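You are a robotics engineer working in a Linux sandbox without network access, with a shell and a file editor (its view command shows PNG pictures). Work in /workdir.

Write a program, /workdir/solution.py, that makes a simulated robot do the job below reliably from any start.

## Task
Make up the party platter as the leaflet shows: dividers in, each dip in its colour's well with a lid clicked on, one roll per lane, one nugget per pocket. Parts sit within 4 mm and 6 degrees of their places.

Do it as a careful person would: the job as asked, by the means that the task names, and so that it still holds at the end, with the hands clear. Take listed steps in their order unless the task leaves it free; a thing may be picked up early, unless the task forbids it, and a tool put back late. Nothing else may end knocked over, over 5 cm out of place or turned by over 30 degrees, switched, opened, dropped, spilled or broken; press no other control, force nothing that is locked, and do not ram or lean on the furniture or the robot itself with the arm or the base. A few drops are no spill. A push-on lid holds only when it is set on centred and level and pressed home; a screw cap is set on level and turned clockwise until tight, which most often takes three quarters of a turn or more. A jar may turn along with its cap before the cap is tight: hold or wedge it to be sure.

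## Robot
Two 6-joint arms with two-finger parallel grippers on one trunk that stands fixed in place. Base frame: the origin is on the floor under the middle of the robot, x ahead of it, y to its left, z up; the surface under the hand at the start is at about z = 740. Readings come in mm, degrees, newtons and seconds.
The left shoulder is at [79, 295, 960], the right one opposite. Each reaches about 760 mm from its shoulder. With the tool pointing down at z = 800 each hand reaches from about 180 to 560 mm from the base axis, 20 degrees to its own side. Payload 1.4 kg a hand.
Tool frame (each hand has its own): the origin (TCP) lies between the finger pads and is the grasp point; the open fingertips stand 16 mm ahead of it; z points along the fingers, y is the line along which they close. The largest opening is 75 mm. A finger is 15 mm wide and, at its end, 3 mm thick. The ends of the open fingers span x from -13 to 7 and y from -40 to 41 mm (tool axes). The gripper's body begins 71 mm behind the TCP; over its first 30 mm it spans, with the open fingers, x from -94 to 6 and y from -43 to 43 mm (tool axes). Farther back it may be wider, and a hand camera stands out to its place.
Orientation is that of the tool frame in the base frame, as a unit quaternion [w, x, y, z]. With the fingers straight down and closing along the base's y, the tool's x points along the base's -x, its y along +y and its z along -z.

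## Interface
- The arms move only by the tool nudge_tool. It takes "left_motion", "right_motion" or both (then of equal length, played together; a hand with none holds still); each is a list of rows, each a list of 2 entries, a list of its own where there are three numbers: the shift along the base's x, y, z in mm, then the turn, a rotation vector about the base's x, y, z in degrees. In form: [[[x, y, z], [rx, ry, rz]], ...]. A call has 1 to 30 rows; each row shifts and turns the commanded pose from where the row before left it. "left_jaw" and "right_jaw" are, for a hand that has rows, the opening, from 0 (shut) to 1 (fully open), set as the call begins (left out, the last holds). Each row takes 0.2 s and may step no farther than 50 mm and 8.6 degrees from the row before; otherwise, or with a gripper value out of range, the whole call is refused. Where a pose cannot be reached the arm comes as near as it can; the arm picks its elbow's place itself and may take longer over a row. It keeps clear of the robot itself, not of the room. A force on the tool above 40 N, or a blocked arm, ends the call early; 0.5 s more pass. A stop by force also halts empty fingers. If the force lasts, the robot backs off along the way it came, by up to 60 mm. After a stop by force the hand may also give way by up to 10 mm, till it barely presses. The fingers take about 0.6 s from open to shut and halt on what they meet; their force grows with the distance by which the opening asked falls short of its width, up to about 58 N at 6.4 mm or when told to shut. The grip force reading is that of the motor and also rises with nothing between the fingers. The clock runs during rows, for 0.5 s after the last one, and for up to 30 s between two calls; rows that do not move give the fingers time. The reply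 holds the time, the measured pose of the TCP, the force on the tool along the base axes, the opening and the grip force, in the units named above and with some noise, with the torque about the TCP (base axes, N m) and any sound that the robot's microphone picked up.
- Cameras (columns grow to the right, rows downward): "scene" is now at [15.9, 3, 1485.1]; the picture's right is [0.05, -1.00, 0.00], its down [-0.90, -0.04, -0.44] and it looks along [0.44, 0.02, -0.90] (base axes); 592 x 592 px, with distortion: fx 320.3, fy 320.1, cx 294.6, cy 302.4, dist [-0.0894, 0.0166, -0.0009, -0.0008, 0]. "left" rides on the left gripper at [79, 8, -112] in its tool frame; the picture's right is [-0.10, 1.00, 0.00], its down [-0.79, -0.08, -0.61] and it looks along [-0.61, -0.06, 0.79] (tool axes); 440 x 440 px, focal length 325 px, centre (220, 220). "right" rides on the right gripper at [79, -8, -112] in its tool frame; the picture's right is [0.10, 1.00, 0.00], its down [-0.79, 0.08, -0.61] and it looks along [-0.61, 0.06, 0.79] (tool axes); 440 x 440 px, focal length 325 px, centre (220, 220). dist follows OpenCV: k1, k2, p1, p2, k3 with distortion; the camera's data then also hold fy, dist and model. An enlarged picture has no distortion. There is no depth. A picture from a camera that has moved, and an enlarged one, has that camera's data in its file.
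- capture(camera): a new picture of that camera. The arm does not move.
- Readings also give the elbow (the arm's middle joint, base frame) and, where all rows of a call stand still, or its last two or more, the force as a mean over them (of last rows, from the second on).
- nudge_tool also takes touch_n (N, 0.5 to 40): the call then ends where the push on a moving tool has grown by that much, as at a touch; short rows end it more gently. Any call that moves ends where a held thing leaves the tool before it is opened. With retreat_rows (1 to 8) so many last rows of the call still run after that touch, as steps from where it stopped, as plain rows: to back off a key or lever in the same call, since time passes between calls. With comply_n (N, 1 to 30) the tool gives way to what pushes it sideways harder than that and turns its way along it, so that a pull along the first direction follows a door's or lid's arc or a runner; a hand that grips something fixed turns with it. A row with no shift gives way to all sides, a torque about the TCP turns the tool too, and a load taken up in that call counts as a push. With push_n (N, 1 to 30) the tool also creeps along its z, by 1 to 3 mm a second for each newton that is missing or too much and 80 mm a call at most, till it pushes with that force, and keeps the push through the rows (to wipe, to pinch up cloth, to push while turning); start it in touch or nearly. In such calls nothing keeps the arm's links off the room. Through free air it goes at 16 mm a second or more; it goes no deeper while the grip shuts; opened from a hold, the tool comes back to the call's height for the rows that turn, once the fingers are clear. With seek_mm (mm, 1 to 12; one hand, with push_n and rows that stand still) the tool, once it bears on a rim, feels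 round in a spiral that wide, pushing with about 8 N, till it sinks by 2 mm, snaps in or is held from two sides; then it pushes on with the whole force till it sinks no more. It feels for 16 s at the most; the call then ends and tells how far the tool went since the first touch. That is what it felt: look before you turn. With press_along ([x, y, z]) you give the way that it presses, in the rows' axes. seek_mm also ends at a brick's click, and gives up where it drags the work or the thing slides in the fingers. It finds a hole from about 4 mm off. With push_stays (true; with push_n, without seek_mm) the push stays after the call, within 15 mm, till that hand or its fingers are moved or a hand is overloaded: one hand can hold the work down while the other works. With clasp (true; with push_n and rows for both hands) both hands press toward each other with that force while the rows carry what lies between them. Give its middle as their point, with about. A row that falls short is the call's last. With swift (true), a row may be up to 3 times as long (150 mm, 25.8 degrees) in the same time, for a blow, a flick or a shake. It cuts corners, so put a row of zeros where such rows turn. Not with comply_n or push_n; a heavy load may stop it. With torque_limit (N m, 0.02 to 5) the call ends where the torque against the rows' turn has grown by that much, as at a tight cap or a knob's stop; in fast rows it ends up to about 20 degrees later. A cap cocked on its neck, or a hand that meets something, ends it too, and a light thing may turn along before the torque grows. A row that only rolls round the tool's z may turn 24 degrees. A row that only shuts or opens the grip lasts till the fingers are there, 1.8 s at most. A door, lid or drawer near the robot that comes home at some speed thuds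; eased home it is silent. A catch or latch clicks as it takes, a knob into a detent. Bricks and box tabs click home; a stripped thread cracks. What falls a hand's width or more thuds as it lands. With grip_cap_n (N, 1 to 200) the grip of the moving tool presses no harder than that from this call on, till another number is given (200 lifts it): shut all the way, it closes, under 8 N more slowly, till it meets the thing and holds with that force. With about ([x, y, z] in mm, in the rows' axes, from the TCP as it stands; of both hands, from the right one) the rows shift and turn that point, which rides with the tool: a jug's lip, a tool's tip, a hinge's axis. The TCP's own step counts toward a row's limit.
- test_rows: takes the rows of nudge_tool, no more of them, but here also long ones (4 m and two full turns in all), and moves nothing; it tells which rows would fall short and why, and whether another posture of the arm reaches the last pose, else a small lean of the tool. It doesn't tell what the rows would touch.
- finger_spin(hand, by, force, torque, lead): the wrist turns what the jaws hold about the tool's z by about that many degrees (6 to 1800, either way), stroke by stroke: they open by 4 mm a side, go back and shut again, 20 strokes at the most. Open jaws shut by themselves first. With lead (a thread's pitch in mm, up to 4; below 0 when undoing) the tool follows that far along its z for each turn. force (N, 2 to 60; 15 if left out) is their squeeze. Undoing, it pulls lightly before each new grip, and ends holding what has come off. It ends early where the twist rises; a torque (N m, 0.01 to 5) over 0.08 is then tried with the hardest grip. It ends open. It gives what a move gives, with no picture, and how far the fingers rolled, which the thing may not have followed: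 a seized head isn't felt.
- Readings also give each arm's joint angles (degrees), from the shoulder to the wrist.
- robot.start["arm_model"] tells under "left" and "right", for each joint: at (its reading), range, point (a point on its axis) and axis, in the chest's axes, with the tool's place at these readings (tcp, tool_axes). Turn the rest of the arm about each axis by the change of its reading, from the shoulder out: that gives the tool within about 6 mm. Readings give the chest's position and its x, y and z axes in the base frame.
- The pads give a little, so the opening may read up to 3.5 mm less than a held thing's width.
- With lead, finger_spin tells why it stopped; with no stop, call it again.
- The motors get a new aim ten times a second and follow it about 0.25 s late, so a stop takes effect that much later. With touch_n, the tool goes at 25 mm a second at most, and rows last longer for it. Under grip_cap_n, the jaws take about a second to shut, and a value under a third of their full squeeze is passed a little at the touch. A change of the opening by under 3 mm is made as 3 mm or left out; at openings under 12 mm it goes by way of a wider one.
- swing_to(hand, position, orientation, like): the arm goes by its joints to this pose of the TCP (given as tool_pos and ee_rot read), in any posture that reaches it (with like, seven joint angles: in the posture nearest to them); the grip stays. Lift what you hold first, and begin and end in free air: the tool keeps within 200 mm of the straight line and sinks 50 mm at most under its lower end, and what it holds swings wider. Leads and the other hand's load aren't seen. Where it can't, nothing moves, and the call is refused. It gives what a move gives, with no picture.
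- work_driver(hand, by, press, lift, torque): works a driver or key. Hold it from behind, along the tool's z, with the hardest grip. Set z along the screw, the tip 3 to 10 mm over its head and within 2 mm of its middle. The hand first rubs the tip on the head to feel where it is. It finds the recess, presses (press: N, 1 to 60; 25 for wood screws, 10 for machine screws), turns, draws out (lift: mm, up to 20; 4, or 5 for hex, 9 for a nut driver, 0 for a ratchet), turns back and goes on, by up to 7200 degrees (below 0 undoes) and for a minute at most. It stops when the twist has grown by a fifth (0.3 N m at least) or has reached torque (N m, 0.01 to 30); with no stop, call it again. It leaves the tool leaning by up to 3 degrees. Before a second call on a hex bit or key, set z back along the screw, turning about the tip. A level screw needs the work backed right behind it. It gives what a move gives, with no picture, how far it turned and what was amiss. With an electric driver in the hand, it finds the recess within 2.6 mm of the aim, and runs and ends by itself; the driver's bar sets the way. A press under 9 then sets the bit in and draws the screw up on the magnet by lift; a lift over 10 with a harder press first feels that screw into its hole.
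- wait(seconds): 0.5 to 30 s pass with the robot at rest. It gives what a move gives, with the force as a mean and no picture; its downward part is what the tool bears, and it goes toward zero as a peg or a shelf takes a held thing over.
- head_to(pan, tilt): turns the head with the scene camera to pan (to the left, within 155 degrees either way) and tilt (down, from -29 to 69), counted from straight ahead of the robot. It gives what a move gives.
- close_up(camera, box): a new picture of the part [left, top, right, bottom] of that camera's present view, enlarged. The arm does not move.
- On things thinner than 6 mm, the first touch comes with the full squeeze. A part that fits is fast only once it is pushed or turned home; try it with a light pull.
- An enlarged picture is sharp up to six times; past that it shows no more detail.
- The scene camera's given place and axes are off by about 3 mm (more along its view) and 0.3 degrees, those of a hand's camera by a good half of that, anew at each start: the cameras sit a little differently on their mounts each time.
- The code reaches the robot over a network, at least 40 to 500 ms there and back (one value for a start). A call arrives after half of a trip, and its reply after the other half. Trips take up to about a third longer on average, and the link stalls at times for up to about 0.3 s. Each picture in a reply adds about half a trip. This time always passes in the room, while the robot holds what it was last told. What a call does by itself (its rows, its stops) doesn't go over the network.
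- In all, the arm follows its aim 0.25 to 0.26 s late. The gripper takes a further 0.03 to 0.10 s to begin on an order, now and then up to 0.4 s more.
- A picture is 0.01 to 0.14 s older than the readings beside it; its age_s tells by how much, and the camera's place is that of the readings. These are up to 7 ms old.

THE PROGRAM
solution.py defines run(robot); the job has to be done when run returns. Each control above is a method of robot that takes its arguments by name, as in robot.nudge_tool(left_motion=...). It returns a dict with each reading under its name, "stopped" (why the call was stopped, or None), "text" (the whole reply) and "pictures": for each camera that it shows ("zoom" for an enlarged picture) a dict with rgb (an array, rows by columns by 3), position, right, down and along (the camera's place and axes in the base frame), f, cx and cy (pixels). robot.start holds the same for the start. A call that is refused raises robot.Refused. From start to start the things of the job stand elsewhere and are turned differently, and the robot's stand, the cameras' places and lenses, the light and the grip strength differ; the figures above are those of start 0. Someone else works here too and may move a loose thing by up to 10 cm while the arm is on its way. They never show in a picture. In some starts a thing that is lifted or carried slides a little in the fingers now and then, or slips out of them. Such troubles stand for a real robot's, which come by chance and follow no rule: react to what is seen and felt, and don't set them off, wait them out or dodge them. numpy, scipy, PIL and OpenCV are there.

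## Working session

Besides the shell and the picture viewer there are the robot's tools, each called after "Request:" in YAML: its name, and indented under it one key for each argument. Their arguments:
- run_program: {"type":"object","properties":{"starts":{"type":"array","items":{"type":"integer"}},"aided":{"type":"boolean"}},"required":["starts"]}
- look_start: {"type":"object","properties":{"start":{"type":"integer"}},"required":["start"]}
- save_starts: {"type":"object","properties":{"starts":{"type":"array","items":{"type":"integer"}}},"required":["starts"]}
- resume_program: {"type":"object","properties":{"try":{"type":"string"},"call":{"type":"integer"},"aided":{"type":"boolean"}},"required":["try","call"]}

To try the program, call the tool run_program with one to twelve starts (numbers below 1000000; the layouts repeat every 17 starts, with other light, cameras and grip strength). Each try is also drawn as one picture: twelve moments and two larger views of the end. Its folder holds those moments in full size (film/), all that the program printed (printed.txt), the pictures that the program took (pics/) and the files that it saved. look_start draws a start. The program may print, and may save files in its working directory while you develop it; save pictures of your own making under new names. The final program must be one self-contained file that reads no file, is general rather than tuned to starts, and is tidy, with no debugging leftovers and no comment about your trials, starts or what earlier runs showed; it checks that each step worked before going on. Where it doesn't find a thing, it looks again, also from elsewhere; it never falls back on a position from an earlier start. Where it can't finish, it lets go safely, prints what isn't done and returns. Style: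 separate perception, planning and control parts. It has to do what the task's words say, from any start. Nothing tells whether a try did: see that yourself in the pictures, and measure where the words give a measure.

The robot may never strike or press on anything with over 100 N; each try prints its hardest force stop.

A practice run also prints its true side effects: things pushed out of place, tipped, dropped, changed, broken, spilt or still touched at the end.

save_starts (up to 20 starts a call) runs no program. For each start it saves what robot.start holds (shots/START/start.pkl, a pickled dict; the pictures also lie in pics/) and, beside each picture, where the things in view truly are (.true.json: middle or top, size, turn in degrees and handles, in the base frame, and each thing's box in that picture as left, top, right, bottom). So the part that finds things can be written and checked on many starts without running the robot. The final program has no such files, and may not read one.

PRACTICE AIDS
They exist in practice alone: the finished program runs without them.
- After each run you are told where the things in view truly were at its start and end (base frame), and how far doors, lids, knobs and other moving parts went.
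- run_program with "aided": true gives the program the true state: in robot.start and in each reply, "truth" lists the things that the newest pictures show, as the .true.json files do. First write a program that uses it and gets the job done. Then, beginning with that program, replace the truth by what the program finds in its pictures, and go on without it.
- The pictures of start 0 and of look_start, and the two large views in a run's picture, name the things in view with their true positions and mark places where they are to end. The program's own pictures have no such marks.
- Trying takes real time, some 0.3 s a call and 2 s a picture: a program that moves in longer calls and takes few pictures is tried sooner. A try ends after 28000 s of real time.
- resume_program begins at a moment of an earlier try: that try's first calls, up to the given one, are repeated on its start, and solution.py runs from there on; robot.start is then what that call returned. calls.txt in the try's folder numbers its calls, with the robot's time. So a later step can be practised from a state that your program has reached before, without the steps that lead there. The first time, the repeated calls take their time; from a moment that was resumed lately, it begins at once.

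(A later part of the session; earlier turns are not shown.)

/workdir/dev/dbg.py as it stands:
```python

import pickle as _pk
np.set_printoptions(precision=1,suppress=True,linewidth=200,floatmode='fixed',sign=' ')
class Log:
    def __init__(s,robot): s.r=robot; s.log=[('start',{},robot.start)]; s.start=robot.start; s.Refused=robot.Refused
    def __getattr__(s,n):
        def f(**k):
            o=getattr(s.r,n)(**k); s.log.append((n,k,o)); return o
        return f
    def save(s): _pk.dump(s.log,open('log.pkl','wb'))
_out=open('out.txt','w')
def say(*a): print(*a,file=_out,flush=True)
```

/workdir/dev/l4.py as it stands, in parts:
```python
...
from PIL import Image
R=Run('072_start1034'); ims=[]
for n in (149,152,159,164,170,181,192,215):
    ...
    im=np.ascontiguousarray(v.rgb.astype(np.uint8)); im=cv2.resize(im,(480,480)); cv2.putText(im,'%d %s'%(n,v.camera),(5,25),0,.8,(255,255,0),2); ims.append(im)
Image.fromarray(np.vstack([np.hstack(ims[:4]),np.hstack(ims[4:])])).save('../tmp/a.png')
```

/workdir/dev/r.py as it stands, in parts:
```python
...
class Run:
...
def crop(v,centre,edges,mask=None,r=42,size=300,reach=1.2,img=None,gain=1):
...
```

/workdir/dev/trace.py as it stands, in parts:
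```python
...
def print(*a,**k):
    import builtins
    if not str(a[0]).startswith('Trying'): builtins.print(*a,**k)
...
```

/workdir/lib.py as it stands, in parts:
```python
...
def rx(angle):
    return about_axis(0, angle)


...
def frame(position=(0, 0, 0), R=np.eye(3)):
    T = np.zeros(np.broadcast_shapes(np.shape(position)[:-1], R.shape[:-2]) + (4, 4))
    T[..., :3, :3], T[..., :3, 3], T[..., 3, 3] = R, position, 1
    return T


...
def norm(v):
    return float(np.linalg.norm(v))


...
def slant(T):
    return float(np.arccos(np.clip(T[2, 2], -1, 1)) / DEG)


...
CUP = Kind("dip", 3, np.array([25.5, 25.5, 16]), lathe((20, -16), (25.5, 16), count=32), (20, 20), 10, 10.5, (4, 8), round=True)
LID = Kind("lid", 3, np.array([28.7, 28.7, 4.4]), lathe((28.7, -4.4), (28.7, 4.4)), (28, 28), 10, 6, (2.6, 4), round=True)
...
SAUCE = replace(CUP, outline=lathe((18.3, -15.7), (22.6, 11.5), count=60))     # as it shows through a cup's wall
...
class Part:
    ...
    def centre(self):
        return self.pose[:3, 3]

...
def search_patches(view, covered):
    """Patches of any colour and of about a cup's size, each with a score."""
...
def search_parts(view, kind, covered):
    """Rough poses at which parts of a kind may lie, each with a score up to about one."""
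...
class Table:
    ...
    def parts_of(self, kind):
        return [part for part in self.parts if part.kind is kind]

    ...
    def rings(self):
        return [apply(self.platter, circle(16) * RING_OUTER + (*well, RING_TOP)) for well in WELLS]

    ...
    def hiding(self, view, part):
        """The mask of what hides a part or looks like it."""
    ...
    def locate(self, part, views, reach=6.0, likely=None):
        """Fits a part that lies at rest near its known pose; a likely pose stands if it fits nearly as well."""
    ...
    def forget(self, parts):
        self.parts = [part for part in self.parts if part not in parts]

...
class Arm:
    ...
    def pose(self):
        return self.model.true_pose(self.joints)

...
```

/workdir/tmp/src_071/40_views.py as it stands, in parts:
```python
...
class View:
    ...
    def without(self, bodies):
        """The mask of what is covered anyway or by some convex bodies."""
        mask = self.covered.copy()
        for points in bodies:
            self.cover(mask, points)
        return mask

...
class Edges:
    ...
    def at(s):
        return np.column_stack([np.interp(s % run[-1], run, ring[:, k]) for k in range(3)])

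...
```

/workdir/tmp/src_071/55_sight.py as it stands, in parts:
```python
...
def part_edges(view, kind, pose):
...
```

View /workdir/tmp/a.png

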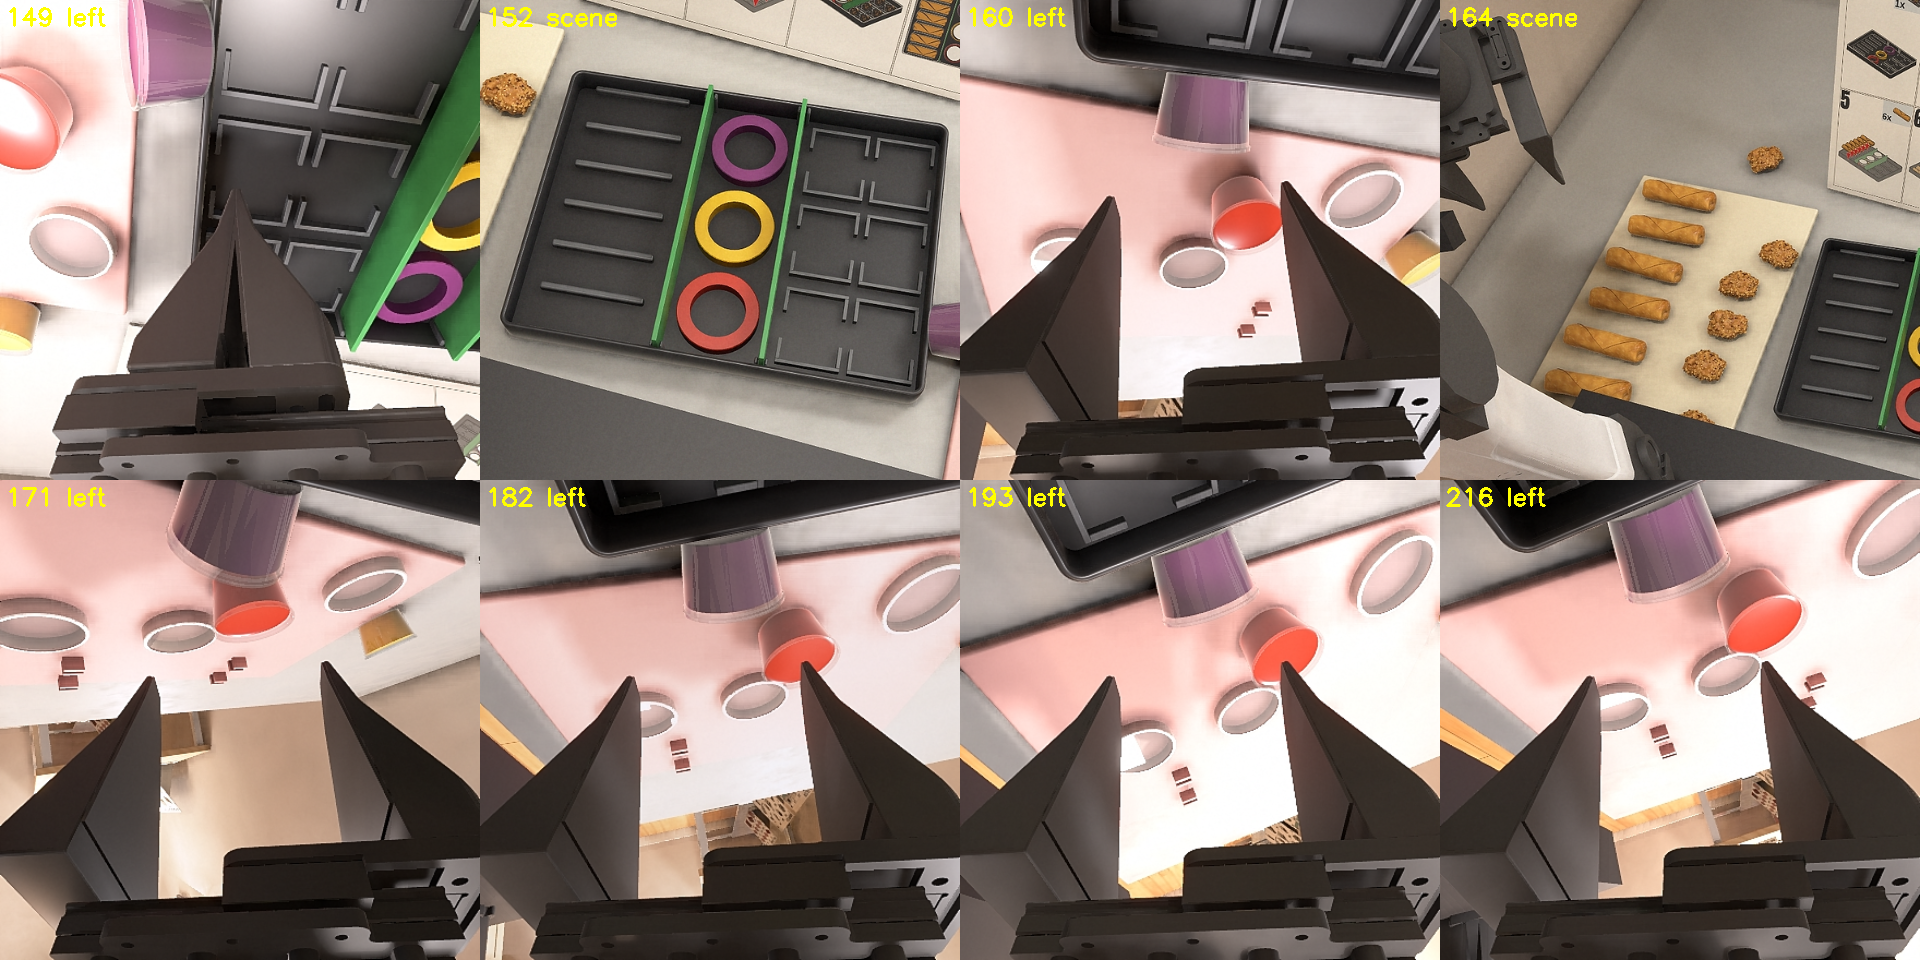

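```bash
cd /workdir; sed -n 100,140p runs/072_start1034/out.txt | grep -v look | cut -c1-160 | head -5; sed -n '/^def search_parts/,/^def /p;/^def search_patches/,/^def /p' src/55_sight.py src/40_views.py; sed -n '/^def fit_part/,/^def /p' src/55_sight.py;  cd dev; cat > l5.py <<'E'
from r import *
from PIL import Image
R=Run('072_start1034'); ims=[]
for n in (154,156,160,267,283,285,335,339):
    n=min(k for k in R.views if k>=n); T,v,arms=R.at(n)
    near=[p for p in T.parts_of(CUP) if norm(p.centre[:2]-(305,-85))<40]
    E=part_edges(v,SAUCE,near[0].pose) if near else []
    print(n,v.camera,[(p.centre.round(1),p.pose[:3,2].round(2),round(slant(p.pose))) for p in near])
    im=crop(v,np.array([305,-85,765.]),E,v.covered,60,480); cv2.putText(im,'%d %s'%(n,v.camera),(5,25),0,.8,(255,255,0),2); ims.append(im)
Image.fromarray(np.vstack([np.hstack(ims[:4]),np.hstack(ims[4:])])).save('../tmp/a.png')
E
python3 l5.py
```

```text
#339 survey [2, 3, 3, 6, 6]
#339 t959 MOVE r dip(307,-86)->(325,-300)* c0.4 y90 t-15 l0 a0 g51/66/60
  seen #341 [ -4.2   2.7   1.5   8.7  26.5 148.4] (59, 78) 
#341 SETBACK no dip is found that can be put in (59, 78)
#345 survey [2, 3, 3, 6, 6]
def search_patches(view, covered):
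    """Patches of any colour and of about a cup's size, each with a score."""
    def bands(points):
        radius = np.linalg.norm(points, axis=-1)
        return radius < 15, abs(radius - 33) < 3

    image = ramp(view.layer(tint), 0.25, 0.45)
    return search_shape(view, image, table_grid(TABLE + CUP.half[0], 2), bands, 36, [0], 3, 40, covered)


def search_parts(view, kind, covered):
def search_parts(view, kind, covered):
    """Rough poses at which parts of a kind may lie, each with a score up to about one."""
    def bands(points):
        radius = np.linalg.norm(points, axis=-1)
        if kind is LID:
            off = abs(radius - (LID.half[0] + LID_INNER) / 2)
            return off < 1.3, (off > 2.5) & (off < 5)
        outside = radius - SAUCE_RADIUS if kind is CUP else outside_box(points, kind.half, 6 if kind is ROLL else 15)
        return outside < -2, (outside > 3) & (outside < 9)

    if kind is DIVIDER:
        return search_dividers(view, covered)
    image, level, step = {LID: (4 * view.layer(whiteness), LID.half[2], 1), CUP: (1.4 * view.layer(sauce), SAUCE_LEVEL, 2)
                          }.get(kind, (view.layer(crust), 0, 2))
    yaws = [0] if kind.round else np.arange(0, 180, 6 if kind is ROLL else 15)
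    grid = table_grid(TABLE + BOARD + kind.half[2] + level, step)
    found = search_shape(view, image, grid, bands, kind.half[0] + 10, yaws, kind.count + 6, 1.7 * kind.half[1], covered)
    return [(score, shifted(pose, -UP * level)) for score, pose in found]


# ======================================================================================
# Perception: pictures and edge fitting
# ======================================================================================

def stated_pose(picture):
def fit_part(kind, views, expected, doubt, start=None, reach=5.0):
    """views: pairs of a view and the mask of what hides the part in it."""
    noise, swell = (0.8, 0.7) if kind.food else (0.45, 2.0 if kind is DIVIDER else 1e-3)
    reaches = np.geomspace(reach, 2.5 * noise, 4)

    def edges_at(pose):
        return [(view, edges, covered) for view, covered in views for edges in part_edges(view, kind, pose)]

    fit = fit_pose(edges_at, expected, doubt, reaches, noise, start, swell)
    if kind is DIVIDER and abs(slide := divider_slide(views, fit.pose)) > 6:
        start = shifted(fit.pose, slide * fit.pose[:3, 0])
        along = start[:3, 0] * ((start - expected)[:3, 3] @ start[:3, 0])
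        slid = fit_pose(edges_at, shifted(expected, along), doubt, reaches, noise, start, swell)
        return max(fit, slid, key=lambda fit: fit.share)
    return fit


def table_grid(z, step):
154 scene []
156 right []
160 left [(array([303.7, -91.2, 761.8]), array([-0.2,  0.2,  0.9]), 18)]
267 scene []
283 right [(array([305.4, -84.7, 762.9]), array([ 0.1, -0.9,  0.4]), 68)]
285 right [(array([305.0, -82.0, 764.5]), array([-0.4, -0.9,  0.3]), 70)]
335 right [(array([303.2, -83.6, 763.1]), array([ 0.1, -0.9,  0.4]), 68)]
339 scene [(array([303.3, -83.2, 764.1]), array([ 0.5,  0.9,  0.0]), 89)]
```

View /workdir/tmp/a.png

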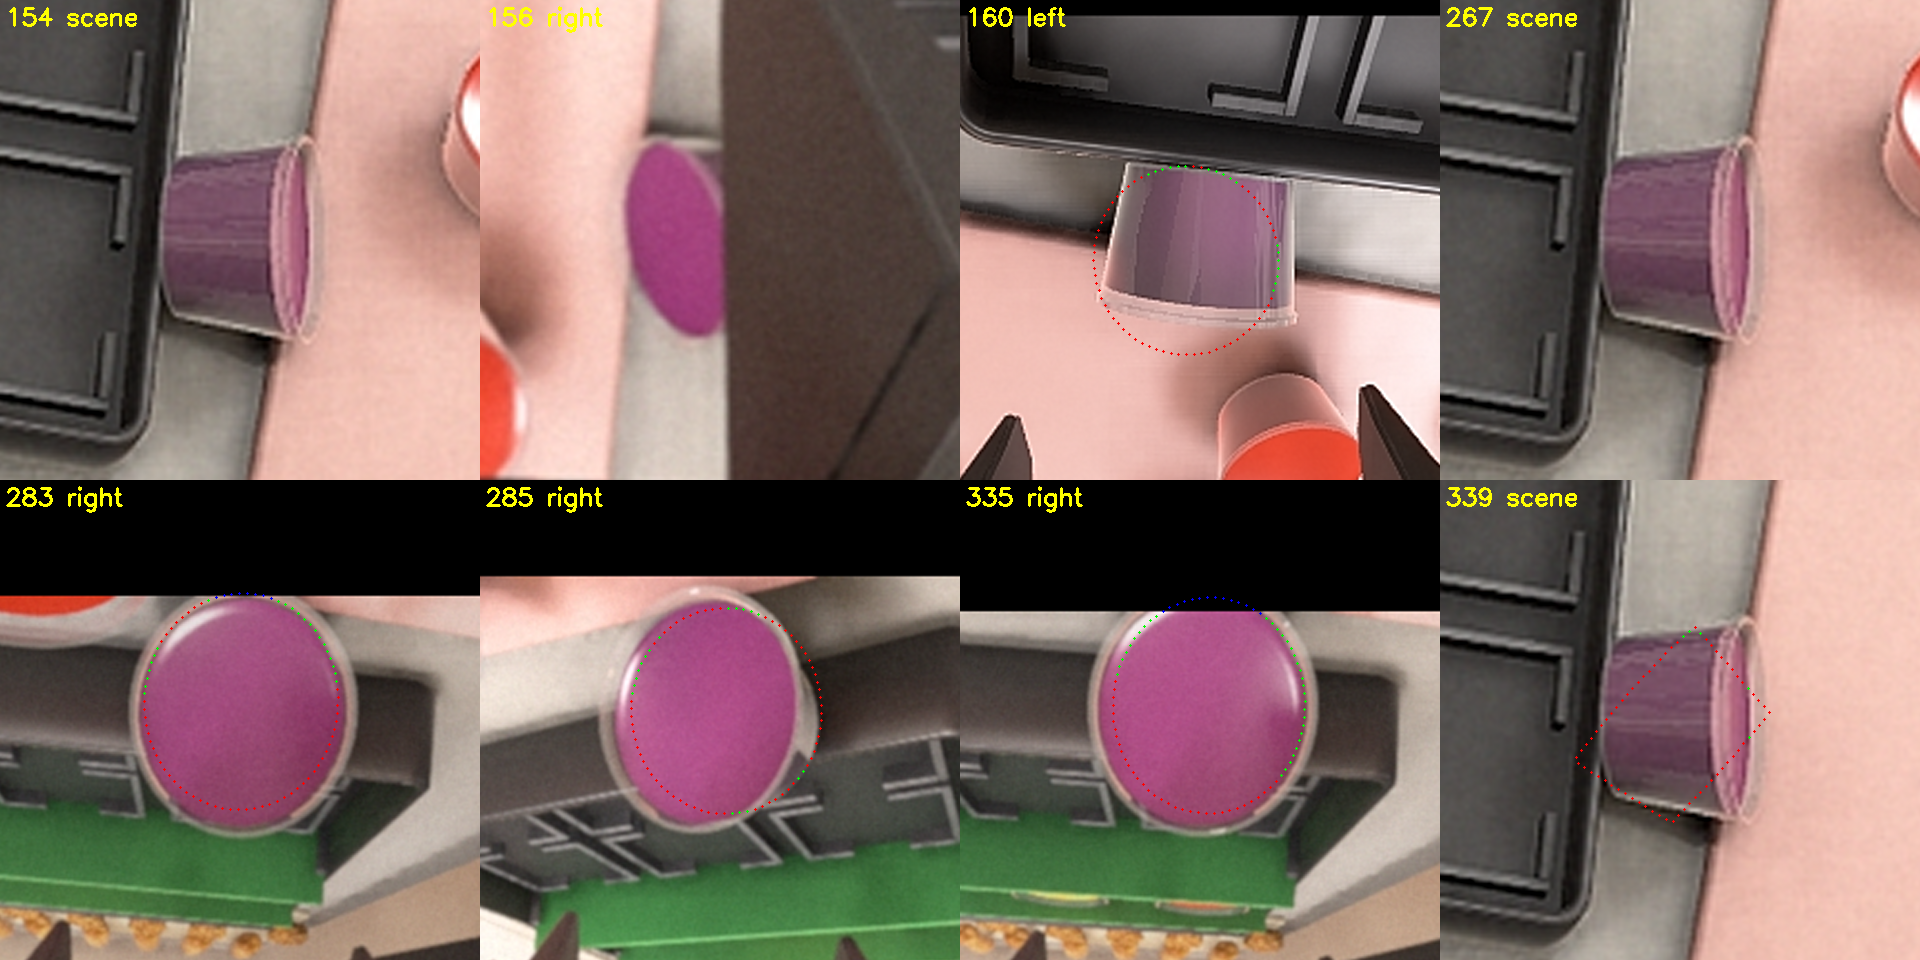

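```bash
cd /workdir/dev; sed -n '/^def fit_pose/,/^def [a-z_]*(.*/p' ../src/40_views.py | head -70; cat > l6.py <<'E'
from r import *
from PIL import Image
R=Run('072_start1034'); ims=[]
for n in (152,154,156,160,171,267,283,285):
    n=min(k for k in R.views if k>=n); T,v,arms=R.at(n)
    T.forget([p for p in T.parts_of(CUP) if norm(p.centre[:2]-(305,-85))<40])
    if v.camera=='scene': print('search',[(round(s,2),p[:3,3].round()) for s,p in search_parts(v,CUP,v.without([p.corners for p in T.parts_of(CUP)])) if norm(p[:2,3]-(305,-85))<50],[(round(s,2),p[:3,3].round()) for s,p in search_patches(v,v.without([p.corners for p in T.parts if p.kind is not LID]+T.rings()))])
    p=Part(CUP,frame((305,-85,764)))
    st=T.locate(p,[v],9)
    ly=T.locate(Part(CUP,p.pose@frame(R=rx(80))),[v],9)
    print(n,v.camera,'standing',st.matched,st.visible,'lying',ly.matched,ly.visible,ly.pose[:3,3].round(1),ly.pose[:3,2].round(2),round(slant(ly.pose)))
    im=crop(v,np.array([305,-85,765.]),part_edges(v,SAUCE,ly.pose),T.hiding(v,p),60,480); cv2.putText(im,'%d %s'%(n,v.camera),(5,25),0,.8,(255,255,0),2); ims.append(im)
Image.fromarray(np.vstack([np.hstack(ims[:4]),np.hstack(ims[4:])])).save('../tmp/a.png')
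E
python3 l6.py
```

```text
def fit_pose(edges_at, expected, doubt, reaches, noise, start=None, swell=1e-3):
    """Moves a model until its edges lie on those of the pictures.

    edges_at(pose) lists (view, edges, covered). doubt is the covariance of the expected pose,
    reaches tell how far to look in each round, noise is the scatter of one edge point, and swell
    is by how much the whole outline may be wider or narrower than the model's.
    """
    pose = expected if start is None else start
    prior = np.diag(np.full(7, swell ** -2.0))
    prior[:6, :6] = np.linalg.inv(doubt)
    fit = Fit(pose, np.zeros((6, 6)), 0, 0)
    for reach in reaches:
        rows, offsets, weights, visible = [np.zeros((0, 7))], [np.zeros(0)], [np.zeros((0, 2))], 0
        for view, edges, covered in edges_at(pose):
            if len(edges.points):
                offset, shown, found = find_edges(view, edges, reach * edges.farther, covered)
                m = edges.outward[found]
                rows.append(np.c_[m, np.cross(edges.points[found] - pose[:3, 3], m) * DEG, np.full(len(m), edges.swells)])
                offsets.append(offset[found])
                weights.append(np.tile([edges.weight, edges.farther], (len(m), 1)))
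                visible += int((shown if edges.sure else found).sum())
        J, offset, (weight, farther) = np.vstack(rows), np.concatenate(offsets), np.vstack(weights).T
        away, change = np.r_[difference(expected, pose), 0], np.zeros(7)
        for width in np.geomspace(max(reach, noise), max(reach / 5, noise), 6):
            w = weight / (1 + ((offset - J @ change) / (width * farther)) ** 2) ** 2 / noise ** 2
            information = J.T @ (J * w[:, None])
            change = np.linalg.solve(information + prior, J.T @ (w * offset) + prior @ away)
        pose = changed(pose, change[:6])
        fit = Fit(pose, information[:6, :6], int((abs(offset - J @ change) < 1.5 * noise).sum()), visible)
    return fit


def spread(shift, turn):
search [] [(0.68, array([306.0, -80.0, 766.0])), (0.18, array([ 390.0,  106.0,  766.0])), (0.11, array([ 322.0,   88.0,  766.0]))]
152 scene standing 21 45 lying 37 41 [307.5 -84.1 762.4] [ 0.2 -1.0 -0.0] 90
search [(0.04, array([ 304.0, -100.0,  764.0]))] [(0.72, array([306.0, -80.0, 766.0])), (0.21, array([ 258.0, -328.0,  766.0])), (0.2, array([ 320.0, -136.0,  766.0]))]
154 scene standing 30 80 lying 68 71 [308.0 -85.8 762.4] [ 0.0 -0.9  0.4] 64
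156 right standing 19 33 lying 38 38 [304.3 -86.1 762.2] [ 0.1 -0.9  0.3] 70
160 left standing 7 67 lying 72 92 [307.8 -86.4 762.9] [ 0.1 -0.9  0.3] 71
171 left standing 1 45 lying 20 53 [301.3 -85.7 763.6] [ 0.9 -0.2  0.3] 72
search [(0.04, array([ 304.0, -100.0,  764.0]))] [(0.71, array([306.0, -80.0, 766.0])), (0.21, array([ 258.0, -328.0,  766.0])), (0.2, array([ 320.0, -136.0,  766.0]))]
267 scene standing 30 81 lying 64 71 [307.8 -85.2 762.4] [ 0.2 -1.0 -0.1] 93
283 right standing 68 109 lying 64 79 [303.9 -83.4 763.8] [ 0.5  0.9  0.1] 86
285 right standing 34 85 lying 76 77 [309.0 -84.2 762.9] [ 0.5  0.9 -0.1] 95
```

```bash
cd /workdir && ls src && wc -l src/* && cat build.sh && ls -d runs* tries* 2>/dev/null | head; ls
```

```text
10_geometry.py
20_robot.py
30_parts.py
40_views.py
50_platter.py
55_sight.py
57_furniture.py
60_table.py
65_cameras.py
70_room.py
75_moves.py
80_arm.py
85_handling.py
90_job.py
   142 src/10_geometry.py
   110 src/20_robot.py
   135 src/30_parts.py
   267 src/40_views.py
   159 src/50_platter.py
   219 src/55_sight.py
    54 src/57_furniture.py
   289 src/60_table.py
    44 src/65_cameras.py
   158 src/70_room.py
   319 src/75_moves.py
   156 src/80_arm.py
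   341 src/85_handling.py
   224 src/90_job.py
  2617 total
#!/bin/bash
# build.sh -> lib.py (all of src) ; build.sh dev/x.py -> solution.py = lib + dev/dbg.py + x ; build.sh final -> solution.py = lib
cd /workdir; cat src/*.py > lib.py
if [ "$1" = final ]; then cp lib.py solution.py; elif [ -n "$1" ]; then cat lib.py dev/dbg.py "$@" > solution.py; fi
runs
build.sh
dev
lib.py
mont.py
out.txt
pics
runs
shots
solution.py
src
start0
tmp
```

```bash
cd /workdir && cat src/60_table*
```

```text
# ======================================================================================
# Perception: what is known of the table
# ======================================================================================

def within(pose, half, points):
    return outside_box(apply(inverse(pose), points), half) < 0


# For each kind: the least score of its outline in a search, and the least share of its edges that must be found.
CONVINCING = {DIVIDER: (0.6, 0.7), CUP: (0.35, 0.45), LID: (0.35, 0.55), ROLL: (0.8, 0.6), NUGGET: (0.8, 0.78)}


def convincing(kind, fit, leniency=0.0):
    least = 0.82 if fallen(kind, fit.pose) else CONVINCING[kind][1]
    return fit.visible >= 16 and fit.share > least * (1 - leniency)


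class Table:
    """The platter, the boards, the leaflet and every part that has been found."""
    MANY_POINTS = 30

    def __init__(self, calibration):
        self.calibration = calibration
        self.boards, self.leaflet, self.clips, self.parts = [], None, [], []
        self.false_leads = []      # where a part seemed to be, but a closer look did not find it
        self.places = [Place.at(kind, spot) for kind, spots in LEAFLET_STEPS for spot in spots]

    # ---- where things are

    @property
    def platter(self):
        return self.calibration.platter()

    def goal(self, place):
        return self.platter @ place.pose

    def on_platter(self, pose, margin=0.0):
        return bool(within(self.platter, PLATTER_HALF + margin, pose[:3, 3]))

    def on_table(self, pose):
        """The table's near edge runs just short of the boards."""
        return pose[0, 3] > min(board[0, 3] for board in self.boards) - BOARD_HALF[0] - 25

    def parts_of(self, kind):
        return [part for part in self.parts if part.kind is kind]

    def places_of(self, kind):
        return [place for place in self.places if place.kind is kind]

    def ground(self, points):
        """The height of the table, a board or the platter at some points."""
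        on_board = np.any([within(board, BOARD_HALF, points) for board in self.boards], 0)
        relief = platter_relief(apply(inverse(self.platter), points))
        return TABLE + np.where(relief > 0, relief, BOARD * on_board)

    def rings(self):
        return [apply(self.platter, circle(16) * RING_OUTER + (*well, RING_TOP)) for well in WELLS]

    def suits(self, part, place):
        if part.kind is CUP:
            return place is min(self.places_of(CUP), key=lambda well: abs(wrap(well.hue - part.hue)))
        return part.kind is place.kind

    def miss(self, part, place):
        """How far a part is from a place: in mm and in degrees."""
        off = inverse(self.goal(place)) @ part.pose
        turn = 0.0 if part.kind.round else abs(wrap(heading(off), 180))
        pitch = np.arcsin(min(abs(off[2, 0]), 1)) / DEG
        rise = max(off[2, 3] + abs(off[2, 0]) * DIVIDER.half[0] * (part.kind is DIVIDER), 0)
        return float(np.hypot(norm(off[:2, 3]), rise)), float(np.hypot(turn, slant(off) if part.kind.round else pitch))

    def occupant(self, place):
        """The part that lies at a place, however badly."""
        near = [part for part in self.parts_of(place.kind) if self.miss(part, place)[0] < 19]
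        return min(near, key=lambda part: self.miss(part, place)[0], default=None)

    def settled(self, part):
        return any(self.occupant(place) is part and self.suits(part, place) for place in self.places_of(part.kind))

    def blocker(self, place):
        """The part that lies at a place or reaches into it."""
        def intrudes(part):
            points = apply(inverse(self.goal(place)) @ part.pose, surface(-0.8 * part.kind.half, 0.8 * part.kind.half, 6))
            return (outside_box(points, place.kind.half, min(place.kind.half[:2])) < 0).any() and not self.settled(part)

        return self.occupant(place) or next(filter(intrudes, self.parts), None)

    def stacked(self, part, kind):
        """The lid on a cup, or the cup under a lid."""
        return next((other for other in self.parts_of(kind) if {kind, part.kind} == {CUP, LID}
                     and norm((other.centre - part.centre)[:2]) < 19), None)

    def board_beside(self, kind, pose):
        """The side, 1 or -1, on which a roll on the table lies along a board's edge; else 0."""
        lines = np.array([[(x, y, 0) for x in range(-40, 41, 20)] for y in (-20, 0, 20)])
        right, under, left = self.ground(apply(frame(pose[:3, 3], rz(heading(pose))), lines)) - TABLE
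        return 0 if kind is not ROLL or under.any() else int(np.median(left) == BOARD) - int(np.median(right) == BOARD)

    def resting(self, kind, pose):
        """The pose in which a part would lie still where it is, and the doubt about that."""
        level, side = frame(pose[:3, 3], rz(heading(pose))), self.board_beside(kind, pose)
        if side:
            return self.on_edge(kind, pose, side * ROLL_LEAN / 2)[0], spread([5, 5, 1], [1, 1, 9])
        for place in self.places_of(kind):
            way = self.goal(place)[:3, 3] - pose[:3, 3]
            if norm(way[:2]) < 15:
                height, tilt = {DIVIDER: (6, [1, 3]), LID: (2, [4, 4])}.get(kind, (0.7, [2, 2]))
                return shifted(level, UP * way[2]), spread([4, 4, height], [*tilt, 8])
        rim, middle, core = apply(level, circle(72) * [*kind.sole, 0] * np.reshape([1, 0.5, 0.2], (3, 1, 1)))
        sole = np.vstack([rim, middle, core])
        heights = self.ground(sole)
        plane = linprog([0, 0, 1], A_ub=-np.c_[sole[:, :2] - pose[:2, 3], np.ones(len(sole))], b_ub=-heights,
                        bounds=[(-0.4, 0.4), (-0.4, 0.4), (None, None)]).x
        centre = np.r_[pose[:2, 3], plane[2] + kind.half[2]]
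        firm = self.ground(middle).min() > heights.max() - 1
        height, tilt = (0.5, 25 / kind.half[0]) if firm else (1.5, 5.0)
        tipped = rot(np.arctan([plane[1], -plane[0], 0]) / DEG)
        return frame(centre, tipped @ level[:3, :3]), spread([5, 5, height], [tilt, tilt, 9])

    def propped(self, kind, pose, angle):
        """The same for a part that leans at some angle on a step beside it."""
        level = frame(pose[:3, 3], rz(heading(pose)))
        around = circle(72) * (kind.half + 9) @ level[:3, :3].T
        heights = self.ground(pose[:3, 3] + around)
        R = rot(np.cross(unit((heights - heights.mean()) @ around), UP) * angle) @ level[:3, :3]
        return frame((*pose[:2, 3], heights.min() - (kind.hull @ R[2]).min()), R), spread([5, 5, 1.5], [6, 6, 9])

    def on_edge(self, kind, pose, angle):
        """The same for a part that has rolled onto its long edge or its side."""
        R = rz(heading(pose)) @ rx(angle)
        return frame((*pose[:2, 3], self.ground(pose[:3, 3]) - (kind.hull @ R[2]).min()), R), spread([5, 5, 1.5], [8, 8, 9])

    # ---- the platter in a picture

    def sight(self, view):
        """Finds the platter in a view near where it is expected, and calibrates on it."""
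        mask = view.covered.copy()
        for part in self.parts:
            view.cover(mask, part.corners, 1.5)
        expected, doubt = self.platter, self.calibration.doubt(view)
        wide = np.trace(doubt[:2, :2]) > 3 ** 2
        start = align_rings(view, expected) if wide and view.camera != "scene" else None
        fit = fit_platter(view, expected, doubt, mask, start, wide)
        if fit.share < 0.85 and not wide:
            looser = doubt + spread([4, 4, 0], [0, 0, 1])
            nudged = max((fit_platter(view, expected, looser, mask, shifted(expected, shift))
                          for shift in combinations((-5, 0, 5), (-5, 0, 5), [0]).T), key=lambda fit: fit.matched)
            if nudged.matched > 1.2 * fit.matched and nudged.share > 0.7 and nudged.visible >= self.MANY_POINTS:
                self.calibration.loosen_platter(4, 1)
                fit, doubt = nudged, looser
        if fit.visible < self.MANY_POINTS or fit.share < 0.55:
            return False
        self.calibration.update(view, expected, doubt, fit)
        self.carry_along(expected)
        return True

    def sight_all(self, views):
        """Those of some views that show the platter, all placed to suit what they tell together."""
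        found = [(view, inverse(self.platter) @ view.pose) for view in views if self.sight(view)]
        for view, relative in found:
            view.pose = self.platter @ relative
        return [view for view, _ in found]

    def carry_along(self, old_platter):
        for part in self.parts:
            if within(old_platter, PLATTER_HALF, part.centre):
                part.pose = self.platter @ inverse(old_platter) @ part.pose

    def read_ring_colours(self, view):
        for place in self.places_of(CUP):
            ring = circle(24) * (RING_INNER + RING_OUTER) / 2 + (*place.pose[:2, 3], RING_TOP)
            place.hue = hue_at(view, apply(self.platter, ring))

    # ---- the parts in a picture

    def hiding(self, view, part):
        """The mask of what hides a part or looks like it."""
        lifted = part.corners[:, 2].min() > TABLE + RIM_TOP + 10
        mask, kind = (view.covered_by_robot if lifted else view.covered).copy(), part.kind
        for other in self.parts:
            nearer = view.local(other.centre)[2] < view.local(part.centre)[2] and other.corners[:, 2].max() > part.centre[2]
            alike = other.kind is kind or kind.food and (other.kind.food or other.kind is CUP)
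            if other is not part and (alike or nearer) and other is not self.stacked(part, other.kind):
                view.cover(mask, other.corners, 1.5)
        for side in (-1, 1) if kind is DIVIDER else ():
            view.cover(mask, apply(self.platter, box((-3.2, -170, 0), (0, 170, RIM_TOP)) * [side, 1, 1] + [side * 125, 0, 0]))
        for ring in self.rings() if kind.food else ():
            view.cover(mask, ring)
        return mask

    def locate(self, part, views, reach=6.0, likely=None):
        """Fits a part that lies at rest near its known pose; a likely pose stands if it fits nearly as well."""
        masks = [(view, self.hiding(view, part)) for view in views]

        def fit_lying(lie, *how, shape=part.kind, step=180 if part.kind is NUGGET else 360):
            fits = []
            for turn in range(0, 360, step):
                first = fit_part(shape, masks, *lie(part.kind, turned(part.pose, turn), *how), reach=reach)
                fits.append(fit_part(shape, masks, *lie(part.kind, first.pose, *how), first.pose, reach / 2))
            return max(fits, key=lambda fit: fit.share)

        best = fit_lying(self.resting)
        if part.kind is NUGGET and best.visible and best.share < 0.85 and not self.on_platter(part.pose):
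            for lie, angle in ((self.propped, 14), (self.propped, 32), (self.on_edge, 60), (self.on_edge, -60)):
                fit = fit_lying(lie, angle)
                if fit.share > best.share + 0.08 and slant(fit.pose) > (8 if lie == self.propped else ON_EDGE):
                    best = fit
        if fallen(part.kind, part.pose):
            standing = fit_lying(self.resting, shape=SAUCE)
            fit = max(fit_lying(self.on_edge, CUP_ON_SIDE, shape=SAUCE, step=30), fit_lying(self.on_edge, 180, shape=SAUCE),
                      key=lambda fit: fit.matched / (fit.visible + 10))
            if fit.share > max(best.share, standing.share * (slant(standing.pose) < 30)) and fallen(CUP, fit.pose):
                return fit
        if likely is None:
            return best
        kept = fit_part(part.kind, masks, likely, spread([0.7, 0.7, 0.5], [0.7, 0.7, 1.5]), reach=2.5)
        return kept if kept.matched > 0.9 * best.matched else best

    def review(self, views, parts):
        """Looks at known parts again; gives those that are plainly not where they were.

        A hand's camera sees them at a slant, so small changes count only in the scene camera's views.
        """
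        gone = []
        for part in parts:
            fits = [self.locate(part, [view], likely=part.pose) for view in views
                    if view.clear(view.project(part.corners)).any() and not self.stacked(part, LID)]
            good = [fit for fit in fits if convincing(part.kind, fit, 0.2)]
            if good:
                pose = max(good, key=lambda fit: fit.matched).pose
                if views[0].camera == "scene" or norm(pose[:3, 3] - part.centre) > 3:
                    part.pose = pose
            elif any(fit.visible >= self.MANY_POINTS for fit in fits):
                gone.append(part)
        return gone

    def forget(self, parts):
        self.parts = [part for part in self.parts if part not in parts]

    def around(self, part, distance):
        return [other for other in self.parts if other is not part and norm(other.centre - part.centre) < distance]

    def missing(self):
        return [kind for kind, _ in LEAFLET_STEPS if len(self.parts_of(kind)) < kind.count]

    def search(self, kind, views, leniency=0.0):
        """Adds the parts of a kind that some views show and that are not yet known."""
        alike = [other.corners for other in self.parts if other.kind is kind or other.kind.food and kind.food]
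        self.adopt(kind, [(*guess, view) for view in views for guess in search_parts(view, kind, view.without(alike))], leniency)

    def search_fallen(self, views):
        """The same for cups that have fallen over: any patch of colour that nothing else accounts for may be one."""
        coloured = [part.corners for part in self.parts if part.kind is not LID] + self.rings()
        self.adopt(CUP, [(*guess, view) for view in views for guess in search_patches(view, view.without(coloured))])

    def adopt(self, kind, guesses, leniency=0.0):
        """Adds the parts that bear a closer look. Each guess is a score, a pose and the view that it comes from."""
        def rank(guess):
            return 0.15 * sum(norm(lead - guess[1][:3, 3]) < 25 for lead in self.false_leads) - guess[0]

        for score, pose, view in sorted(guesses, key=rank):
            if score > CONVINCING[kind][0] * (1 - leniency) and self.on_table(pose) and kind in self.missing():
                drop = self.resting(kind, pose)[0][2, 3] - pose[2, 3]
                part = Part(kind, shifted(pose, (pose[:3, 3] - view.eye) * drop / (pose[2, 3] - view.eye[2])))
                if not self.taken(part) and self.examine(part, view, leniency) and not self.taken(part):
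                    self.parts.append(part)

    def examine(self, part, view, leniency):
        """Fits a part to a view near a guess; tells whether it is truly there.

        The ring of an empty well looks much like a cup; only the scene camera sees far enough into it to tell.
        """
        fit = self.locate(part, [view], 9)
        if part.kind is CUP and fit.share < 0.56:
            lying = self.locate(Part(CUP, part.pose @ frame(R=rx(CUP_ON_SIDE))), [view], 9)
            if lying.visible > 1.5 * self.MANY_POINTS and convincing(CUP, lying):
                fit = lying
        part.pose, part.hue = fit.pose, sauce_hue(view, fit.pose)
        like_ring = part.kind is CUP and self.on_platter(fit.pose) and not fallen(CUP, fit.pose)
        if like_ring and (view.camera != "scene" or hollow(view, fit.pose)):
            return False
        return fit.visible >= self.MANY_POINTS and convincing(part.kind, fit, leniency)

    def taken(self, part):
        """Whether what was found at a pose is already accounted for."""
        rivals = [other for other in self.parts if not (part.kind is LID and other.kind is CUP)]
        return any(within(other.pose, other.kind.half + 4, part.centre) for other in rivals)
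```

```bash
cd /workdir && cat src/90_job*
```

```text
# ======================================================================================
# The job
# ======================================================================================

class Job:
    ALLOWED = np.array([4.0, 6.0])     # mm and degrees off a place
    TRIES_PER_PLACE = 6

    def __init__(self, robot):
        self.calibration = Calibration()
        self.table = Table(self.calibration)
        self.arms = {hand: Arm(robot, hand, self.calibration) for hand in SIDE}
        self.cameras = Cameras(robot, self.arms, self.table)
        self.hands = Hands(self.arms, self.table, self.cameras)
        self.steps_behind, self.setbacks, self.patience = set(), 0, 30

    # ---- looking

    def find_platter(self):
        """Gives a close view of the platter, after searching the whole table for it if need be."""
        view = self.cameras.platter()
        if self.table.sight(view):
            return view
        old = self.table.platter
        self.calibration.loosen_platter(10, 3, search_platter(self.cameras.overview()))
        self.table.carry_along(old)
        view = self.cameras.platter()
        if not self.table.sight(view):
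            raise Setback("the platter is not to be seen")
        return view

    def survey(self):
        """Brings the knowledge of the table up to date, from the scene camera."""
        table = self.table
        for arm in self.arms.values():
            self.hands.park(arm)
        held = self.hands.load and self.hands.load.move.part
        if held:
            held.pose = self.arms[self.hands.load.move.hand].pose @ self.hands.load.held
        views = [self.find_platter(), *self.cameras.sides()]
        table.forget(table.review(views, [part for part in table.parts if part is not held]))
        for kind in table.missing():
            table.search(kind, views)
        return views

    def search_closely(self, views):
        """Looks for missing parts with the hands' cameras, first where the scene camera sees least."""
        table = self.table
        spots = [(x, board[1, 3] + y) for x in (195, 640, 420) for y in (70, -70) for board in table.boards]
        for x, y in spots + [(x, table.platter[1, 3]) for x in (195, 400)]:
            left = y > table.platter[1, 3]
            if any(kind.food == left for kind in table.missing()) or table.missing() and x == 420:
                arm = self.arms["left" if left else "right"]
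                view = self.hands.look_at(arm, np.array([x, y, TABLE + 15]), 0, -30 if x < 300 else 0)
                views += [view] * bool(view)
                for kind in table.missing():
                    table.search(kind, views[-1:])
        if CUP in table.missing():
            table.search_fallen(views)
        for kind in table.missing():
            table.search(kind, views, leniency=0.3)

    def calibrate(self, arm):
        """Learns an arm's errors from views of the platter; they count only if it stayed in place."""
        for _ in range(3):
            before = copy.deepcopy(vars(self.calibration))
            centre = self.table.platter[:3, 3] + UP * 10
            bearing = np.arctan2(*(centre - shoulder(arm.hand))[1::-1]) / DEG
            views = (self.hands.look_at(arm, centre, bearing + yaw * SIDE[arm.hand], tilt, distance)
                     for yaw, tilt, distance in ((0, 0, 300), (55, 10, 250), (-50, 0, 300), (-10, -20, 300)))
            sights = sum(bool(view) and self.table.sight(view) for view in views)
            self.hands.park(arm)
            if self.table.sight(self.cameras.platter()) and sights >= 3:
                return
            vars(self.calibration).update(before)
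            self.survey()
        raise Setback(f"the {arm.hand} camera does not find the platter")

    def get_ready(self):
        table = self.table
        for arm in self.arms.values():
            arm.follow(np.linspace(arm.joints, PARKED, 12)[1:], 35, FULL_GAP)
        overview = self.cameras.overview()
        self.calibration.loosen_platter(10, 3, search_platter(overview))
        table.read_ring_colours(self.find_platter())
        table.boards, table.leaflet = search_furniture(overview, table.platter)
        for arm in self.arms.values():
            self.calibrate(arm)
        table.boards, table.leaflet = search_furniture(self.cameras.overview(), table.platter)
        table.boards = [BOARD_PATTERN.refine(view, board) for view, board in zip(self.cameras.sides(), table.boards)]
        self.search_closely(self.survey())
        table.clips = [table.resting(DIVIDER, divider.pose)[0] for divider in table.parts_of(DIVIDER)]

    # ---- doing

    def in_place(self, place, leniency=1.0):
        """Whether a place holds its part: with a good margin at no leniency, just within the allowance at full."""
        part = self.table.occupant(place)
        limits = place.kind.near_enough + leniency * np.maximum(self.ALLOWED - place.kind.near_enough, 0)
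        return bool(part) and self.table.suits(part, place) and all(self.table.miss(part, place) < limits)

    def seated(self, place):
        """Less margin will do after some tries, and once the job has gone on to a later step."""
        leniency = max(ramp(place.tries, 2, 5), 0.7 * (place.kind in self.steps_behind))
        return self.in_place(place, leniency) and not place.balked

    def done(self, place):
        return place.clicked if place.kind is LID else self.seated(place)

    def open_places(self, kind):
        places = self.table.places_of(kind)
        if kind is LID:
            places = [place for place, well in zip(places, self.table.places_of(CUP)) if self.in_place(well)]
        return [place for place in places if not self.done(place) and place.tries < self.TRIES_PER_PLACE]

    def advance(self, places):
        """Does one thing toward filling some places; tells whether there was any."""
        place, planner = places[0], Planner(self.table, self.setbacks)
        if place.kind is LID and self.seated(place):
            lid = self.table.occupant(place)
            place.clicked = self.hands.press(lid, *planner.press(lid))
            place.balked = not place.clicked
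            return True
        move = planner.next_move([place for place in places if not self.seated(place)])
        if not move:
            return False
        if self.hands.approach(move, 0.2 + 0.2 * ramp(self.setbacks, 2, 6)) and Planner(self.table).still_possible(move):
            self.carry_out(move)
        else:
            self.setbacks += 0.5
        return True

    def carry_out(self, move):
        if not move.width:
            self.hands.rake(move)
            self.search_closely(self.survey())
        elif move.place and self.seated(move.place) and not move.part.kind.food:
            move.place.tries += 1
        else:
            self.hands.take(move)
            if move.place:
                move.place.tries += 1
                move.place.balked = False
            self.deliver(move, move.goal)

    def deliver(self, move, goal):
        """Puts the load down; a lid may go home with that already."""
        self.hands.put(goal)
        if move.place and move.part.kind is LID:
            move.place.clicked = self.arms[move.hand].clicked
        self.hands.check_put(move)

    def recover(self, setback):
        print("Trying anew:", setback)
        self.setbacks += 1
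        self.hands.check_load()
        views = self.survey()
        if self.hands.load:
            self.unload(self.hands.load)
        else:
            self.search_closely(views)

    def unload(self, load):
        """Takes a load on to its place if it can still get there, or else back, or else to any free spot."""
        move, planner = load.move, Planner(self.table)
        goal = move.goal if load.goal is None else self.table.platter @ load.goal
        load.attempts += 1
        if load.attempts > 2 or not planner.still_reachable(move, goal):
            refuge = planner.refuge(move, load.held) if load.attempts > 3 else None
            goal = load.origin if refuge is None else refuge
        self.deliver(move, goal)

    def do_step(self, kind):
        """Works on the places of one kind until all are filled, or it runs out of tries or of moves."""
        self.setbacks, setback, idle = 0, None, 0
        for _ in range(6 * kind.count + 8):
            try:
                if setback:
                    self.recover(setback)
                elif not self.open_places(kind):
                    self.survey()
                places, setback = self.open_places(kind), None
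                if not places or idle == 3:
                    return
                if not self.advance(places):
                    idle += 1
                    raise Setback(f"no {kind.name} is found that can be put in")
            except Setback as error:
                setback, self.patience = error, self.patience - 1
                if not self.patience:
                    raise

    def work(self):
        for tries_left in (2, 1, 0):
            try:
                self.get_ready()
                break
            except Setback:
                if not tries_left:
                    raise
        for _ in range(3):
            for kind, _ in LEAFLET_STEPS:
                if self.open_places(kind):
                    self.do_step(kind)
                self.steps_behind.add(kind)

    def report(self):
        undone = [place for place in self.table.places
                  if not (self.done(place) or place.kind is not LID and self.in_place(place))]
        for place in undone:
            print(f"Not done: {place.kind.name} {self.table.places_of(place.kind).index(place) + 1}")
        if not undone:
            print("The platter is made up.")


def run(robot):
    job = Job(robot)
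    try:
        job.work()
    except Setback as setback:
        print("Giving up:", setback)
    finally:
        job.hands.leave()
        job.report()
```

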